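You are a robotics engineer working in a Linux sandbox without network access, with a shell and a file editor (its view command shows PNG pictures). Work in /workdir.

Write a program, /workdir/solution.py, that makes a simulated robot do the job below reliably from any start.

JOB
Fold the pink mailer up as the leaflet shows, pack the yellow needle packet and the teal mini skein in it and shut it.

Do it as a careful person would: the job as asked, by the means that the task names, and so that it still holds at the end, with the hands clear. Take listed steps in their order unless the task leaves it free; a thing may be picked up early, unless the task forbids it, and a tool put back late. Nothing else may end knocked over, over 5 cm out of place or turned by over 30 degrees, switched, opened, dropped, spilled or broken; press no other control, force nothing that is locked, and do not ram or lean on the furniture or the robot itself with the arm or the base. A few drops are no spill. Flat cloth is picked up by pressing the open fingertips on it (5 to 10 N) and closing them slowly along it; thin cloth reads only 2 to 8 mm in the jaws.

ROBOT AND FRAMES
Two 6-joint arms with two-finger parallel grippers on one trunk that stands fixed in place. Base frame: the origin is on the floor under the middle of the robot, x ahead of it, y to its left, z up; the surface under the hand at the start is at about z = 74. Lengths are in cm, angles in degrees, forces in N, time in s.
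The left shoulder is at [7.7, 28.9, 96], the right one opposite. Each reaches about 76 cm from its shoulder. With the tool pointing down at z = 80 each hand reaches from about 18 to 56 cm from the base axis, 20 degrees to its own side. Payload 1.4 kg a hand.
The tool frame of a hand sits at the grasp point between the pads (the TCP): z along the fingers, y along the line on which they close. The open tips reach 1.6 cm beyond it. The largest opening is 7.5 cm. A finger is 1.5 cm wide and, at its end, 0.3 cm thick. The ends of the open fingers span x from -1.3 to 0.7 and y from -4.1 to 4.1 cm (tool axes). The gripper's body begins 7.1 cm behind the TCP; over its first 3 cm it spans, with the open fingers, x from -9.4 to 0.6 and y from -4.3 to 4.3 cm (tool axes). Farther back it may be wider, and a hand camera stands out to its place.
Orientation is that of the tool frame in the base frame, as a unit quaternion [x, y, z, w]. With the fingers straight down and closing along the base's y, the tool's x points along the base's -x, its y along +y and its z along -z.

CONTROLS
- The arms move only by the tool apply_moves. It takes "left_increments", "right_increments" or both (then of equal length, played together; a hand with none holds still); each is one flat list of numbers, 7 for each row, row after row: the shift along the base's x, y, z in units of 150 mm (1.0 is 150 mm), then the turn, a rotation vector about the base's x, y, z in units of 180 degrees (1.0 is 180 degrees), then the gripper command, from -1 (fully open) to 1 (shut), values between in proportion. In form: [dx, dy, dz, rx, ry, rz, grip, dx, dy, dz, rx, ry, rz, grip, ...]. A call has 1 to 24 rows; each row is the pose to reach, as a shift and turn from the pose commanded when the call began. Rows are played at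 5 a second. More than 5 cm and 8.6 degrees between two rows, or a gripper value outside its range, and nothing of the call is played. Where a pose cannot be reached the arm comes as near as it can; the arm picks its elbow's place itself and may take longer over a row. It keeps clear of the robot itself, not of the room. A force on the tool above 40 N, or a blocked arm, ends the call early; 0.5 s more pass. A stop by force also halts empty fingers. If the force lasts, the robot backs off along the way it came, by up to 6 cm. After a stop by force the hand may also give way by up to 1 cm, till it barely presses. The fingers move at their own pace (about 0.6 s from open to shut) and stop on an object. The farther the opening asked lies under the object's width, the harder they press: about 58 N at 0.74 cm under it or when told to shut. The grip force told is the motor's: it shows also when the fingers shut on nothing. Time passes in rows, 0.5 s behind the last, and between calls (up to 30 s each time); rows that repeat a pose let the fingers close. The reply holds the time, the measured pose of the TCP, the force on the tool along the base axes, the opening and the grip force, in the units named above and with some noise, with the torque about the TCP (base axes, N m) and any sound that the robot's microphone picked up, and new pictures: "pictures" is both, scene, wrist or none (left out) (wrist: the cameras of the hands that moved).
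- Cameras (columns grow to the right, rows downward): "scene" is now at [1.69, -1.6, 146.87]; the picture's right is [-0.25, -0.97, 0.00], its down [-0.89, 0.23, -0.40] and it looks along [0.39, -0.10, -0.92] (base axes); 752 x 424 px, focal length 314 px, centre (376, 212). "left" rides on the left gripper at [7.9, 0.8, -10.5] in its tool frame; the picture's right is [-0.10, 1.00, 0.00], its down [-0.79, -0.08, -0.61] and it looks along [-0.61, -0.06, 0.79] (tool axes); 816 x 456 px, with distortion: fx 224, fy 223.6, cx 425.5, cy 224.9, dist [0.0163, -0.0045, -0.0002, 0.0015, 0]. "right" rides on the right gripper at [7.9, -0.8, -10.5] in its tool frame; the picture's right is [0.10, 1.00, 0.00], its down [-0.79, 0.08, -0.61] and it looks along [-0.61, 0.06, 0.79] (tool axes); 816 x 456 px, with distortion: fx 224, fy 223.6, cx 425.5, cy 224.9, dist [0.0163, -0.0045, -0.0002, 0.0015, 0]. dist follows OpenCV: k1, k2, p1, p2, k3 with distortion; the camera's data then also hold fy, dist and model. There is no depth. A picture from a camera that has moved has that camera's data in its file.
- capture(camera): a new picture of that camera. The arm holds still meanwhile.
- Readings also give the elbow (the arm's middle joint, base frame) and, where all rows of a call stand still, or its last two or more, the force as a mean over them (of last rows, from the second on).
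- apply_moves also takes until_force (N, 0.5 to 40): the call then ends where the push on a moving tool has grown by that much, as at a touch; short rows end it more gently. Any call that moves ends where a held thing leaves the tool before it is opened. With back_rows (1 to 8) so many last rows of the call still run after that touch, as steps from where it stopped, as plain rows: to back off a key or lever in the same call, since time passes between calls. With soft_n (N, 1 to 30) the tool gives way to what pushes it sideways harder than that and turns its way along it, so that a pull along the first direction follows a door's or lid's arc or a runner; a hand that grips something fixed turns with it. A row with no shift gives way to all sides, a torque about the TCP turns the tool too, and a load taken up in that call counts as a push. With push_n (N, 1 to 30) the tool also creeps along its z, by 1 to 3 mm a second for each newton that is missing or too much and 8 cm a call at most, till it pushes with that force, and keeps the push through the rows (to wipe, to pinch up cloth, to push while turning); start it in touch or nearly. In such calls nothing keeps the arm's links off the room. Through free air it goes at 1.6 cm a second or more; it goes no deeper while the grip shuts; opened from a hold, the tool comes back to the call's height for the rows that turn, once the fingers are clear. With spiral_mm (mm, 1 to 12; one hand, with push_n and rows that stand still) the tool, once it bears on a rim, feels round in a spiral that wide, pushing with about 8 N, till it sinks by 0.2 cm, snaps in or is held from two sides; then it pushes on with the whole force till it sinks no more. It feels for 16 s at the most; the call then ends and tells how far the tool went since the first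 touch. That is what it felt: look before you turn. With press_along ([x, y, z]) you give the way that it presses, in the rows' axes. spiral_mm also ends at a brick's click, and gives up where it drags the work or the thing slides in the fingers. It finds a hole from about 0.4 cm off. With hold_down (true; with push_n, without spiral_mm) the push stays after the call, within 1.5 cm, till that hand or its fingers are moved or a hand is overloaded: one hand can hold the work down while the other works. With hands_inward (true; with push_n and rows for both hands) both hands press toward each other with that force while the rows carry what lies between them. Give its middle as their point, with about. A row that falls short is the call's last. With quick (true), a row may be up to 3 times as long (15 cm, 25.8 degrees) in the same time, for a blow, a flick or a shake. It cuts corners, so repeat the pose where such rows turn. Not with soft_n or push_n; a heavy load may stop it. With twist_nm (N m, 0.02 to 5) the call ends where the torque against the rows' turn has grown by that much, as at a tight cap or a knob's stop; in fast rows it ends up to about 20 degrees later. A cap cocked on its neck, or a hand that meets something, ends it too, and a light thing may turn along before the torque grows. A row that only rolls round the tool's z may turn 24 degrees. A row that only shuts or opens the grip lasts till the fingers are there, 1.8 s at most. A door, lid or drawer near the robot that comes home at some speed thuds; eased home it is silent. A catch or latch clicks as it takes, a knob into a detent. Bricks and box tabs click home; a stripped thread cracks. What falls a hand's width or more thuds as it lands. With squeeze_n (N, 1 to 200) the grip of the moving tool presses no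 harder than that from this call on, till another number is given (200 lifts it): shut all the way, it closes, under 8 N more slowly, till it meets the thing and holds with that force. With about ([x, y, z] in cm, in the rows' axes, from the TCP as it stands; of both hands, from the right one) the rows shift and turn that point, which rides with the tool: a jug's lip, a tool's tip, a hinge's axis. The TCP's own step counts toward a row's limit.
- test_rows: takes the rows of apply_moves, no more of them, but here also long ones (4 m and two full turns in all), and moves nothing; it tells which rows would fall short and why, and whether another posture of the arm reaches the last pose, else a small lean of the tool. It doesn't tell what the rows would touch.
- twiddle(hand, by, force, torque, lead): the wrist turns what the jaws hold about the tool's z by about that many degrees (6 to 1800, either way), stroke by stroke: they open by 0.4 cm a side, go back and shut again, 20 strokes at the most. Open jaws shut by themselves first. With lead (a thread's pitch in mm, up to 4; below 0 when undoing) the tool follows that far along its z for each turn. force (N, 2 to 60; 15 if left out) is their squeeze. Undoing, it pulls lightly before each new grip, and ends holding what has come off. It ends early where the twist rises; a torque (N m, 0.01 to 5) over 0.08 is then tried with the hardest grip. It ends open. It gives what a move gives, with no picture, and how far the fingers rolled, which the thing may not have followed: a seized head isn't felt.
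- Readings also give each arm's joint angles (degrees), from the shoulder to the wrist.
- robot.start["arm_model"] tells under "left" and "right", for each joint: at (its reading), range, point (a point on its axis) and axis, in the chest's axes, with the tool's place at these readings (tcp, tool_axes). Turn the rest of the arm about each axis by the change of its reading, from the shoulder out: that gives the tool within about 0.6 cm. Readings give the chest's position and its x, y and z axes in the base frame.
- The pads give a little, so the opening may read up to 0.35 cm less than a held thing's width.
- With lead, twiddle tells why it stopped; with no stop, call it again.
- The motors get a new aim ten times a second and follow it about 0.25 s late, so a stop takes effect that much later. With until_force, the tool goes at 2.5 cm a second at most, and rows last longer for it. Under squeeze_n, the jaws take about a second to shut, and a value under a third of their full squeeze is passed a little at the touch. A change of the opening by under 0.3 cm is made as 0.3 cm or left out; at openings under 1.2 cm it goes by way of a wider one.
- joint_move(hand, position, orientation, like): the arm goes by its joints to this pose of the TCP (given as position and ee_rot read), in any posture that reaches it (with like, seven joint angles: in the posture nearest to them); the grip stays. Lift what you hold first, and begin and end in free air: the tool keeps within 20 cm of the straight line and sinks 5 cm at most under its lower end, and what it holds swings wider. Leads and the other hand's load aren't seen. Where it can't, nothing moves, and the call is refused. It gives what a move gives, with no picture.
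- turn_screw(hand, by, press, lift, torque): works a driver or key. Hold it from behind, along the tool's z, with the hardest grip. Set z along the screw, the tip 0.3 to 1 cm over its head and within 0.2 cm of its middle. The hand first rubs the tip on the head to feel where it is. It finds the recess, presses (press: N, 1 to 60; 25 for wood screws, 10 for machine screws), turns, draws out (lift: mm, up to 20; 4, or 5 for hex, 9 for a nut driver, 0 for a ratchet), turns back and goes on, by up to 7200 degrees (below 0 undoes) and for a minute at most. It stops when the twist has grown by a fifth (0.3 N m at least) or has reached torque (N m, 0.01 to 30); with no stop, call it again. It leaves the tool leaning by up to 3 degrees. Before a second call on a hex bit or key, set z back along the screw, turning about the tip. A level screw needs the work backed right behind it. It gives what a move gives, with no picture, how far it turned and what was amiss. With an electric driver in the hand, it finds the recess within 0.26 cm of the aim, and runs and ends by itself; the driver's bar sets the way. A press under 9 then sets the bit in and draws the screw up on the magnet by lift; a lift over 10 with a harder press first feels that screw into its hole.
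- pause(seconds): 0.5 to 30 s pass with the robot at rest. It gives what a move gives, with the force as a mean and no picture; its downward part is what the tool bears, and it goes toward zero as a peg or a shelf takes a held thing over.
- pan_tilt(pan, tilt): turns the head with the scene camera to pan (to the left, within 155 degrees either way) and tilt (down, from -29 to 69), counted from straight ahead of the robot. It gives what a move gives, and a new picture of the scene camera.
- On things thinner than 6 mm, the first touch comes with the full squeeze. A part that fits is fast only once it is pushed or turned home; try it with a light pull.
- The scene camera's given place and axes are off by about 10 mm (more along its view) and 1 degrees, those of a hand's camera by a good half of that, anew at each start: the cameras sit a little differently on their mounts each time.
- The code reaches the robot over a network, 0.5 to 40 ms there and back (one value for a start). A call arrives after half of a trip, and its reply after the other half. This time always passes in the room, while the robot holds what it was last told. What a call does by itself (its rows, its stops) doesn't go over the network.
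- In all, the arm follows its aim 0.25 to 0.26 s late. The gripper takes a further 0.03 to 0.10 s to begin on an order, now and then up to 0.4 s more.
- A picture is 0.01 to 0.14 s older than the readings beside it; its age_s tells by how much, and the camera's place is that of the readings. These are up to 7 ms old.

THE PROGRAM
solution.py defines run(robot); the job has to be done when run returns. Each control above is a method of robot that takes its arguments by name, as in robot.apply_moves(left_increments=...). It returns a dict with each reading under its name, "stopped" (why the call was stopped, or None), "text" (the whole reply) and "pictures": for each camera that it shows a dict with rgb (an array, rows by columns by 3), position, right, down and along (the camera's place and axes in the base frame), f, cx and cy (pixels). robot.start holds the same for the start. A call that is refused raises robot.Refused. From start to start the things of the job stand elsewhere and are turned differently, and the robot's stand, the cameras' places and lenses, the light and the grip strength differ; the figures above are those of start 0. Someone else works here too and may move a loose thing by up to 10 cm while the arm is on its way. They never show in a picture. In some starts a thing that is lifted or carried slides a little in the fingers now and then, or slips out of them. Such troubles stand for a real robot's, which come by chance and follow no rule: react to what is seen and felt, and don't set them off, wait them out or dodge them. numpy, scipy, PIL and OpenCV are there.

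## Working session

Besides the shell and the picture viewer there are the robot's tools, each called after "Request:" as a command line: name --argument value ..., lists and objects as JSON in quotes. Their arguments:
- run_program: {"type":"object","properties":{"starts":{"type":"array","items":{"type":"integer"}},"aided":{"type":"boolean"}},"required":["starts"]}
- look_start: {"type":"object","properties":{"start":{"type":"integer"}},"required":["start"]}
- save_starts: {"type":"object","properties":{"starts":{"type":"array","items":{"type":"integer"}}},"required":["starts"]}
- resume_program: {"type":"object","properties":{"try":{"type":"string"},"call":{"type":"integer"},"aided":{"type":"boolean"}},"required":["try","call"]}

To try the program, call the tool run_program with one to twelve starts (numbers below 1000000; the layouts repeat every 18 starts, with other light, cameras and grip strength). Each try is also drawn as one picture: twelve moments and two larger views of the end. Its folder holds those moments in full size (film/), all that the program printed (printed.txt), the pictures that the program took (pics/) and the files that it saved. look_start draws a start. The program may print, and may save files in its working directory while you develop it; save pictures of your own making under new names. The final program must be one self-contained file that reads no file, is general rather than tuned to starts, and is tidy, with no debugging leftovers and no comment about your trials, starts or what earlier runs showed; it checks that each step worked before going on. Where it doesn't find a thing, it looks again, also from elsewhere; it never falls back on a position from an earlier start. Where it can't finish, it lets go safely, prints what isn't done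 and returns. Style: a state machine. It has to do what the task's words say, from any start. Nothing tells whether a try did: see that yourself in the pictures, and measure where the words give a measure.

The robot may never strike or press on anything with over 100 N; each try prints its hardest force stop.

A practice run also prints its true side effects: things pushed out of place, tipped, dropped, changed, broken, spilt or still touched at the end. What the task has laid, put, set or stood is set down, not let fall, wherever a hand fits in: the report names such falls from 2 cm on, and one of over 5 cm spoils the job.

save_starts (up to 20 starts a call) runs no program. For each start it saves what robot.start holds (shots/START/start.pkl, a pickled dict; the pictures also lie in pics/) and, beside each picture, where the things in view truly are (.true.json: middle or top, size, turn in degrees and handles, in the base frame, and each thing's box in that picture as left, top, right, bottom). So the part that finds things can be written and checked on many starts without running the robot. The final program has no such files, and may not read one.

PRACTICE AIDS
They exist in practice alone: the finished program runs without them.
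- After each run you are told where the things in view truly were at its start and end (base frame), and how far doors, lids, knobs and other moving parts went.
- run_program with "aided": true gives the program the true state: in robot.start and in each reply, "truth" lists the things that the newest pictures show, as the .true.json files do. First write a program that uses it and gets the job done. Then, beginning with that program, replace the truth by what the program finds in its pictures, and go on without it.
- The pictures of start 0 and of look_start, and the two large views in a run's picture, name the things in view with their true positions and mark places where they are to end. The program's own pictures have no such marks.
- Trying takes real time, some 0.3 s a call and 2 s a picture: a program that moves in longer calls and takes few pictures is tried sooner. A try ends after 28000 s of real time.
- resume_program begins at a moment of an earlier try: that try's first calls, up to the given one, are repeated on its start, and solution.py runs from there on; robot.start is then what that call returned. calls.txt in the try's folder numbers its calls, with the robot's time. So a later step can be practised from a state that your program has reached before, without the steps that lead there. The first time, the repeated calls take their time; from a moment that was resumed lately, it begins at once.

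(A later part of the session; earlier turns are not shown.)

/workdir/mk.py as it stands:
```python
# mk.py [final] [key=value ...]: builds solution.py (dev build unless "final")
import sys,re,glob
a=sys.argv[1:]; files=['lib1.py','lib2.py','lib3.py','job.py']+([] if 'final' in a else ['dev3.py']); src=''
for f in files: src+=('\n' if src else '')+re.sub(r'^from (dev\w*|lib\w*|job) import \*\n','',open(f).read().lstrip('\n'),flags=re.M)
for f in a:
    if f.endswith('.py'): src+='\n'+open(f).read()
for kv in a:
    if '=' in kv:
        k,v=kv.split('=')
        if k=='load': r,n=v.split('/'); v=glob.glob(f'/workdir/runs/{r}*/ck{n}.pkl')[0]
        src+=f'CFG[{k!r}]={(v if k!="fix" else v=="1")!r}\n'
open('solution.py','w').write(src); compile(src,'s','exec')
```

```bash
cd /workdir && cat lib3.py dev3.py; cat exp/bias.py exp/abort.py; cat sh.sh sm.sh t24.py
```

```text
from lib2 import *

# ---------------------------------------------------------------- moving

TIP = np.array([0.1, 0., 1.6])
HAND_CORNERS = np.array([[x, y, z] for x, z in ((.6, -6.3), (-9.4, -6.3), (-9.4, -9.5), (10.4, -10.4), (10.4, -13.3))
                         for y in ((-1.5, 1.5) if x > 1 else (-4.3, 4.3))])
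FRICTION = np.array([.06, .3, .3, .65, .55, .8])
STIFFNESS = np.array([240., 380., 380., 15., 15., 13.])


class Trouble(Exception):
    """A step of the job cannot be done as planned."""


def attitude(yaw=0., inward=0., ahead=0.):
    """The right hand's orientation in the mailer frame: turned about itself (0: camera to the front,
    90: camera outward), then with the tips leaning inward, then with the tips leaning toward the lid."""
    return turn(0, ahead) @ turn(1, inward) @ turn(2, 90 + yaw) @ DOWN


def fingertip(finger, width):
    """The end of the right hand's inner (1) or outer (-1) finger, in the tool frame."""
    return TIP + [0, finger * (width / 2 + .15), 0]


def clears_stand(side, q, margin=0.):
    """Whether the hand keeps off the robot's own stand at these joint readings."""
    p, R = forward(side, q)
    x, _, z = (p + HAND_CORNERS @ R.T).T
    return np.all((x > 17 + margin) | (z > 89.5 + 6 * margin))


class Pose:
    """A true pose of the TCP in the base frame, the opening, and the force that a point of the hand shall exert."""

    def __init__(self, p, R, width=None, force=None, tip=TIP):
        self.p, self.R, self.width, self.tip = np.array(p, float), R, width, tip
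        self.force = np.zeros(3) if force is None else np.array(force, float)

    def toward(self, other, part):
        return Pose(self.p + part * (other.p - self.p), spin(part * between(self.R, other.R)) @ self.R,
                    self.width + part * (other.width - self.width), self.force + part * (other.force - self.force),
                    self.tip + part * (other.tip - self.tip))

    def moved(self, shift=(0, 0, 0), width=None, force=None):
        return Pose(self.p + shift, self.R, width, force, self.tip)


class Arm:
    """What one arm was last told, and how its joints' friction is being made up for."""

    def __init__(self, side, reading):
        self.sent = read_pose(reading, side)
        self.joints = inverse(side, *self.sent)
        self.lead, self.in_step = np.zeros(6), True
        self.aim = Pose(*self.sent, reading[side + '_grip_width'])


class Rig:
    """The robot, driven in true poses: readings and commands pass through the belief's calibration."""

    def __init__(self, robot):
        self.robot, self.reading, self.belief = robot, robot.start, Belief()
        self.arms, self.gains, self.swaying = {side: Arm(side, robot.start) for side in SIGN}, {}, False

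    def call(self, control, **arguments):
        try:
            reply = getattr(self.robot, control)(**arguments)
        except self.robot.Refused as refusal:
            raise Trouble(str(refusal)) from refusal
        if 'left_position' in reply:
            self.reading = reply
        self.swaying = control in ('apply_moves', 'joint_move')
        return reply

    def view(self, camera):
        if self.swaying:
            self.wait(1.5)
        picture = self.call('capture', camera=camera)['pictures'][camera]
        if camera not in self.gains:
            self.gains[camera] = white_balance(picture['rgb'])
        return View(camera, picture, self.reading, self.gains[camera])

    def wait(self, seconds):
        self.call('pause', seconds=seconds)

    def joints_read(self, side):
        q = inverse(side, *read_pose(self.reading, side))
        return np.delete(self.reading[side + '_joint angles'], 2) if q is None else q

    def joints_for(self, side, pose):
        q = inverse(side, pose.p - self.belief.x[Belief.SHIFT[side]], pose.R)
        return None if q is None else q - self.belief.x[Belief.OFFSETS[side]]

    def pose_at(self, side, q):
        p, R = forward(side, q + self.belief.x[Belief.OFFSETS[side]])
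        return Pose(p + self.belief.x[Belief.SHIFT[side]], R)

    def pose(self, side):
        return self.pose_at(side, self.joints_read(side))

    def on(self, side, point, R, width=None, force=(0, 0, 0), tip=TIP):
        """The pose that puts a hand's tip on a point of the mailer frame; for the left hand all is mirrored."""
        origin, frame = self.belief.frame()
        frame, mirror = frame * [-SIGN[side], 1, 1], np.array([1, -SIGN[side], 1])
        return Pose(origin + frame @ (point - R @ tip), frame @ R * mirror, width, frame @ force, tip * mirror)

    def joints_near(self, side, pose):
        """Joint angles for the pose, leant about its tip as little as it takes to stay in reach and off the stand."""
        axes = unit(np.cross(pose.p - [6, 30 * SIGN[side], 0], [0, 0, 1])), np.array([0, 1., 0])
        for lean, axis in itertools.product(np.arange(0, 16, .5), axes):
            R = spin(lean * axis) @ pose.R
            q = self.joints_for(side, Pose(pose.p + (pose.R - R) @ pose.tip, R))
            if q is not None and q[2] > 32 and clears_stand(side, q):
                return q
        raise Trouble(f'the {side} arm cannot reach {np.round(pose.p)}')

    def increments(self, side, rows):
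        p, R = self.arms[side].sent
        rows = [(*(row.p - p) / 15, *between(R, row.R) / 180, np.clip(1 - row.width / 3.75, -1, 1)) for row in rows]
        return {side + '_increments': np.ravel(rows).tolist()}

    def command(self, side, pose):
        """The pose to send so that the arm gets to this true pose in spite of friction, and exerts its force."""
        arm, q = self.arms[side], self.joints_near(side, pose)
        if pose.force[2] > -8:
            arm.lead = np.clip(arm.lead + 8 * (q - arm.joints), -FRICTION, FRICTION)
        arm.joints, arm.aim = q, pose
        p, R, points, axes = chain(side, q)
        torque = np.cross(axes, p + R @ pose.tip - points) @ pose.force / 100
        q = q + arm.lead + np.degrees(torque / STIFFNESS)
        return forward(side, np.clip(q, JOINT_LOW + .5, JOINT_HIGH - .5))

    def move(self, step=3., squeeze=None, carrying=False, **paths):
        """Plays the hands' lists of poses together, at so many cm a row."""
        paths = {side: path if isinstance(path, list) else [path] for side, path in paths.items()}
        rows = []
        for k in range(max(map(len, paths.values()))):
            legs, count = {}, 1
            for side, path in paths.items():
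                start, goal = self.arms[side].aim, path[min(k, len(path) - 1)]
                goal = Pose(goal.p, goal.R, start.width if goal.width is None else goal.width, goal.force, goal.tip)
                legs[side] = start, goal
                count = max(count, np.linalg.norm(goal.p - start.p) / step, abs(goal.width - start.width) / (2 * step),
                            np.linalg.norm(goal.force - start.force) / min(3., 6. * step),
                            np.linalg.norm(between(start.R, goal.R)) / min(7., 6. * step),
                            abs(self.joints_near(side, goal) - self.arms[side].joints)[2] / (3.3 * step))
            count = int(np.ceil(count - 1e-6))
            for j in range(1, count + 1):
                poses = {side: start.toward(goal, j / count) for side, (start, goal) in legs.items()}
                rows.append({side: Pose(*self.command(side, pose), pose.width) for side, pose in poses.items()})
        self.play(rows, squeeze, carrying)

    def short_rows(self, rows, gently):
        """The rows, with more between them where a step would be too long."""
        last, short = {side: Pose(*self.arms[side].sent, row.width) for side, row in rows[0].items()}, []
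        for row in rows:
            shift, angle = (.25, 1.2) if gently and not short else (4.8, 8.4)
            count = int(max(max(np.linalg.norm(row[s].p - last[s].p) / shift,
                                np.linalg.norm(between(last[s].R, row[s].R)) / angle) for s in row)) + 1
            short += [{s: last[s].toward(row[s], j / count) for s in row} for j in range(1, count + 1)]
            last = row
        return short

    def play(self, rows, squeeze, carrying):
        """Sends the rows. Card that slides out from between the fingers ends a call, but not the move."""
        stops, stopped = 0, None
        while rows:
            rows, arguments = self.short_rows(rows, bool(stopped)), {'squeeze_n': squeeze} if squeeze else {}
            batch, rows = rows[:24], rows[24:]
            for side in batch[0]:
                arguments.update(self.increments(side, [row[side] for row in batch]))
            reply = self.call('apply_moves', **arguments)
            stopped = reply['stopped'] or ''.join(re.findall('.*out of reach.*', reply['text']))
            for side, row in batch[-1].items():
                self.arms[side].sent = row.p, row.R
            if stopped:
                for arm in self.arms.values():
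                    arm.in_step = False
                stops, slid, number = stops + 1, 'left the tool' in stopped, re.search(r'row (\d+)', stopped)
                if carrying or not slid or stops > 8:
                    for side in SIGN:
                        self.forget_command(side)
                    raise Trouble(stopped)
                holding = {side: Pose(*arm.sent, arm.aim.width) for side, arm in self.arms.items()}
                rows = [{**holding, **row} for row in batch[int(number[1]) - 1 if number else 0:] + rows]
                for side, arm in self.arms.items():
                    arm.sent = read_pose(self.reading, side)

    def forget_command(self, side):
        """Takes up the arm where it stands, after a move that ended early."""
        arm, width = self.arms[side], self.arms[side].aim.width
        arm.sent, arm.joints, arm.aim = read_pose(self.reading, side), self.joints_read(side), self.pose(side)
        arm.lead, arm.aim.width = np.zeros(6), width

    def get_in_step(self, side):
        """After a stop the robot's own command is not known exactly: tells it anew, in free air."""
        arm = self.arms[side]
        if not arm.in_step:
            p, R = arm.sent
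            self.call('joint_move', hand=side, position=p.tolist(), orientation=Rot.from_matrix(R).as_quat().tolist(),
                      like=list(self.reading[side + '_joint angles']))
            arm.in_step = True

    def miss(self, side):
        now, aim = self.pose(side), self.arms[side].aim
        return now.p + now.R @ TIP - aim.p - aim.R @ TIP
from job import *
import pickle, time, sys, copy, traceback
np.set_printoptions(precision=1,suppress=True,linewidth=200)
def short(n): return n.replace('pink mailer ','').replace(' wall','').replace('lid wing','wing').replace('tuck ','')
AB={n:(''.join(w[0] for w in n.split()).upper() if ' ' in n else n) for n in PANELS}
CFG=dict(fix=True,load=None,until=None,tries=9,split=None,live=None)
class Done(Exception): pass
Belief.spread=lambda s,p:np.sqrt(np.diag(s.cov)[s.ANGLES][PANEL[p]])
class DevJob(Job):
    def __init__(s,robot):
        super().__init__(robot); s.n=0; s.truth={}; s.log=[]; s.shots=[]; s.looks=[]; s.state=None; s.note(robot.start); s.out=open('log.txt','w'); s.rows=[]
    def note(s,r):
        for t in r.get('truth') or []: s.truth[short(t['name'])]=dict(t,n=s.n)
    def tang(s): return np.array([s.truth.get(n,{}).get('now',0.) for n in PANELS])
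    def fresh(s): return np.array([s.truth.get(n,{}).get('n',-9)>=s.n-2 for n in PANELS])
    def tpose(s): m=s.truth.get('pink mailer'); return np.array([*m['centre'][:2],m['yaw']]) if m else np.zeros(3)
    def say(s,*a): print(*a,file=s.out,flush=True)
    def command(s,side,pose):
        s.rows.append((side,pose.p,pose.R,pose.width)); return super().command(side,pose)
    def play(s,rows,squeeze,carrying):
        n=int(CFG['split']) if CFG['split'] and len(rows)>12 else len(rows)
        for k in range(0,len(rows),n): super().play(rows[k:k+n],squeeze,carrying)
    def call(s,control,**a):
        r=super().call(control,**a); s.n+=1; s.note(r); f=sys._getframe(1)
        if control=='test_rows': s.say(f' {s.n} test',r['text'][:90]); return r
        while f.f_code.co_name in('play','move','wait','view','call','attempt'): f=f.f_back
        tag=f'{f.f_code.co_name}:{f.f_lineno-f.f_code.co_firstlineno}'
        if control=='capture':
            pic=r['pictures'][a['camera']]; s.shots.append(dict(n=s.n,tag=tag,camera=a['camera'],pic={k:v for k,v in pic.items() if k!='rgb'},key=int(np.asarray(pic['rgb'])[::7,::7].sum()),reading={k:v for k,v in s.reading.items() if k.startswith(('left','right'))},tpose=s.tpose(),tang=s.tang(),fresh=s.fresh(),x=s.belief.x.copy(),items={k:t for k,t in s.truth.items() if 'skein' in k or 'packet' in k})); return r
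        o,F=s.belief.frame(); A=s.tang(); last=s.log[-1]['ang'] if s.log else 0*A; hs=[h for h in SIGN if h+'_increments' in a]; w=[]
        for h in hs:
            P=s.pose(h); aim=s.arms[h].aim; w.append(f"{h[0].upper()}{F.T@(P.p+P.R@aim.tip-o)} e{F.T@(P.p+P.R@aim.tip-aim.p-aim.R@aim.tip)} f{(F.T@r[h+'_force']).round().astype(int)} w{r[h+'_grip_width']:.1f}")
        m=s.truth.get('pink mailer',{}); moved=not s.log or abs(s.tpose()-s.log[-1]['pose']).max()>.25 or m.get('tilt')
        extra=[l[:70] for l in r['text'].split('\n') if l and 'allow a turn' not in l and not l.startswith(('stops so far','left_','right_','time_s','chest','head pan','scene'))]
        if tag.startswith(('press_tabs','bear:')):
            h=s.state[1]; extra.append('tab'+str(np.round(side_wall_point([A[PANEL[h+' '+k]] for k in('outer','top','inner')],6.34)[0][[0,2]]*100).astype(int)))
        if tag.startswith('bend_wing'):
            h=s.state[1]; P=s.pose(h); t=P.p+P.R@(fingertip(1,r[h+'_grip_width'])*[1,-SIGN[h],1]); tp=s.tpose(); t=turn(2,tp[2]).T@(t-[*tp[:2],TABLE]); Rr,sh=fold(A); k=PANEL['lid']; t=Rr[k].T@(t-sh[k])
            extra.append('r%.1f a%.0f s%.1f'%(np.hypot(abs(t[0])-8.2,t[2]),np.degrees(np.arctan2(t[2],abs(t[0])-8.2)),t[1]-12.21))
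        for l in r['text'].split('\n'):
            if 'leant' in l or 'out of reach' in l: s.say('  !',s.n,tag,l)
        if not(control=='pause' and a['seconds']<1.6): s.say(re.sub(r' +',' ',f" {s.n} {tag} {' '.join(w)} {(str(s.tpose())+(' t%d'%m['tilt'] if m.get('tilt') else '')) if moved else ''} "+' '.join(f'{AB[n]}={A[i]:.0f}' for n,i in PANEL.items() if abs(A[i]-last[i])>=1)+' '+' | '.join(extra)).replace('[ ','['))
        s.log.append(dict(n=s.n,tag=tag,state=s.state,pose=s.tpose(),ang=A,frame=(o,F),rows=s.rows,hands={h:(s.pose(h).p,s.pose(h).R,s.reading[h+'_grip_width']) for h in SIGN})); s.rows=[]
        return r
    def compare(s,kind):
        B=s.belief; e=B.x[B.POSE][[0,1,5]]-s.tpose(); e[2]=wrap(e[2]); A=s.tang(); d=(B.x[B.ANGLES]-A)*s.fresh()
        if not s.truth: s.say(' ',kind,B.x[B.POSE][[0,1,5]],' '.join(f'{AB[n]}={B.angle(n):.0f}' for n in PANELS if abs(B.angle(n))>1),s.items); return
        lim=np.array([25 if 'ear' in n or 'top' in n or 'inner' in n else 5 for n in PANELS]); bad=np.hypot(*e[:2])>1.5 or abs(e[2])>4 or np.any(abs(d)>lim)
        it=''
        for n,p in s.items.items():
            t=[t for k,t in s.truth.items() if n in k]
            if t and kind=='review':
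                ei=p[:3]-[*t[0]['centre'][:2],t[0]['yaw']]; ei[2]=wrap(2*ei[2])/2
                if abs(ei/[2,2,20]).max()>1 or n in s.astray: it+=f' {n}{ei} p{p[3]:.0f}/{t[0].get("tilt",0)}'
        s.say(re.sub(r' +',' ',f"  {'BAD ' if bad else ''}{kind} err{e} "+' '.join(f'{AB[n]}={B.angle(n):.0f}/{A[i]:.0f}' for n,i in PANEL.items() if abs(d[i])>=2.5 and B.spread(n)>.1)+it))
        if bad and CFG['fix']:
            if np.hypot(*e[:2])>1.5 or abs(e[2])>4: B.place(*s.tpose(),.5,1)
            for n,i in PANEL.items():
                if abs(d[i])>lim[i]: B.expect(n,A[i],2)
    def record(s,kind,f):
        d=dict(kind=kind,state=s.state,x=s.belief.x.copy(),cov=s.belief.cov.copy(),outcomes=s.outcomes,first=len(s.shots),locked=set(s.locked),items=dict(s.items)); s.looks.append(d); t=time.process_time()
        try: f()
        finally: d.update(last=len(s.shots),after=s.belief.x.copy(),cpu=time.process_time()-t,gains=s.gains)
        s.compare(kind)
    def review(s): s.record('review',super().review)
    def glance(s,side):
        s.record('glance',lambda:Job.glance(s,side))
        if CFG['live']: s.call('capture',camera='scene')
    def move(s,*a,**k):
        f=sys._getframe(1)
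        if s.shots and s.shots[-1]['n']==s.n and s.shots[-1]['tag'].startswith(('follows','lid_follows')): s.compare('mid'); s.say('  misfit %.3f'%s.belief.misfit(s.last_left))
        super().move(*a,**k)
    def view(s,camera):
        v=super().view(camera)
        if camera=='left': s.last_left=v
        return v
    def calibrate(s): s.record('calibrate',super().calibrate); s.say('  offsets',s.belief.x[:12],'flat',s.flat_x,'near',s.near_edge)
    def step(s,state):
        s.state=state; s.tries[state]-=1; s.save(); s.tries[state]+=1
        if state[0]==CFG['until'] or s.tries[state]>int(CFG['tries']) and state[0] not in('align','search'): raise Done
        s.say(f'== {s.n}',*state,s.tpose(),' '.join(f'{AB[n]}={a:.0f}' for n,a in zip(PANELS,s.tang()) if abs(a)>=1 and not(abs(a-90)<5 and n.split()[0] in s.locked and 'wing' not in n)),f"t={s.reading['time_s']:.0f}")
        super().step(state)
    def save(s):
        d={k:v for k,v in s.__dict__.items() if k not in('robot','reading','out','log','shots','looks','rows','belief','arms','last_left')}
        pickle.dump((d,s.belief.x,s.belief.cov,{h:(a.sent,a.joints,a.lead,(a.aim.p,a.aim.R,a.aim.width,a.aim.force)) for h,a in s.arms.items()}),open(f'ck{s.n}.pkl','wb'))
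    def load(s,path):
        d,s.belief.x,s.belief.cov,arms=pickle.load(open(path,'rb')); t=s.truth; s.__dict__.update(d); s.truth.update(t); s.tries=collections.Counter(s.tries); s.items={k:np.append(p,0)[:4] for k,p in s.items.items()}
        for h,t in arms.items(): a=s.arms[h]; a.sent,a.joints,a.lead=t[:3]; a.aim=Pose(*t[3])
def run(robot):
    global print
    g=DevJob(robot); import builtins
    def print(*a,**k):
        if 'file' in k: return builtins.print(*a,**k)
        builtins.print(*[str(x)[:100] for x in a],file=g.out,flush=True); builtins.print(*[str(x)[:90] for x in a])
    if CFG['load']: g.load(CFG['load'])
    try: g.run()
    except Done: pass
    except Exception: print('CRASH',traceback.format_exc()[-600:]); g.say(traceback.format_exc())
    g.say('== end',g.n,g.tpose(),' '.join(f'{AB[n]}={a:.0f}' for n,a in zip(PANELS,g.tang())),f"t={g.reading['time_s']:.0f} cpu={time.process_time():.0f}")
    pickle.dump(dict(log=g.log,shots=g.shots,looks=g.looks),open('data.pkl','wb'))
_cmd=DevJob.joints_for
def _jf(s,side,pose):
    if s.state==('shut',) and side=='right' and s.biased: pose=pose.moved((float(CFG.get('dv',0)),0,float(CFG.get('dz',0))))
    return _cmd(s,side,pose)
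DevJob.joints_for=_jf; DevJob.biased=True
_t=Belief.flap_is_tucked; _n=[0]
def _f(s,views):
    r=_t(s,views)
    if len(views)==2:
        _n[0]+=1
        if _n[0]<=int(CFG.get('aborts',1)): return False
    return r
Belief.flap_is_tucked=_f
#!/bin/bash
for d in $(for r in "$@"; do ls -d runs/$r*; done); do echo "## $d"; grep -E "^==|shut:2|shut:3|push_lid_home:1|cut short|CRASH" $d/log.txt | sed -E 's/ +/ /g; s/ (RFE|RBE|RO|RT|RI|LFE|LBE|LO|LT|LI|base|front)=[0-9-]+//g; s/L\[[^R]*//; s/e\[[^]]*\] //' | cut -c1-110; done
#!/bin/bash
# sm.sh RUN...: only what is out of the ordinary (repeated states, troubles, BAD estimates), plus the last line
for d in $(for r in "$@"; do ls -d runs/$r*; done); do echo "#### $d"; python3 - $d/log.txt <<'P'
import sys,re,os
L=[re.sub(r' +',' ',re.sub(r' t=\d+','',l.rstrip())).replace('[ ','[') for l in open(sys.argv[1]) if not re.match(r' \d',l)]
B=[]
for l in L:
    if l.startswith('=='): B.append([l])
    elif B and not(l.startswith(' glance') or l.startswith(' calibrate')): B[-1].append(l)
key=lambda b:re.sub(r'^== \d+ ([^\[]*)\[.*',r'\1',b[0]).strip()
keys=[key(b) for b in B]; out=[]
for b,k in zip(B,keys):
    odd=os.environ.get('ALL') or keys.count(k)>1 and k!='align' or any(re.search('BAD|cut short|!|CRASH|Not done|Could not',l) for l in b[1:]) or b is B[-1]
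    if odd: out.append('\n'+' '.join(b).replace('== ','').replace(' review err',' ~').replace('the force on the tool passed its limit at','')[:int(os.environ.get('W',230))]+'\n')
    else: out.append(b[0].split()[1]+':'+k[:4]+k.partition(' ')[2][:1]+' ')
print(''.join(out).replace('\n\n','\n').strip())
P
done
from pp import *
import sys
for name in sorted(sum([glob.glob(f'runs/{a}*') for a in sys.argv[1:]],[])):
    try: Q=Run(name[5:])
    except: continue
    L=[l for l in Q.log if l['state']==('shut',)]
    if not L: continue
    ks=[h for h in Q.shots if h['tag'].startswith(('follows','lid_follows')) and h['camera']=='left']; a0=L[0]['ang']; l0=a0[PANEL['lid']]+a0[PANEL['back']]-90; o=f'{name[5:]} rest {l0:.0f}/{a0[PANEL["flap"]]:.0f}'
    for h in ks:
        e=[l for l in Q.log if l['n']<=h['n']][-1]; A=e['ang']; l=A[PANEL['lid']]+A[PANEL['back']]-90; fl=A[PANEL['flap']]; org,F=e['frame']; p,Rr,w=e['hands']['right']
        c=HINGE+turn(0,l)@[0,0,11.43]; a=turn(0,l+fl).T@(F.T@(p+Rr@(TIP+[0,w/2,0])-org)-c)
        o+=f' | {l:.0f}/{fl:.0f} d={a[2]:.1f} g={a[1]:.1f} dx={e["pose"][0]-L[0]["pose"][0]:.1f}'
    print(o)
```

```bash
cd /workdir && mkdir -p old/v140 && cp lib1.py lib2.py lib3.py job.py dev3.py old/v140/ && python3 mk.py final && cp solution.py old/v140/ && awk 'length>120' solution.py | wc -l && python3 mk.py fix=0 && tail -3 solution.py
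```

```text
0
    g.say('== end',g.n,g.tpose(),' '.join(f'{AB[n]}={a:.0f}' for n,a in zip(PANELS,g.tang())),f"t={g.reading['time_s']:.0f} cpu={time.process_time():.0f}")
    pickle.dump(dict(log=g.log,shots=g.shots,looks=g.looks),open('data.pkl','wb'))
CFG['fix']=False
```

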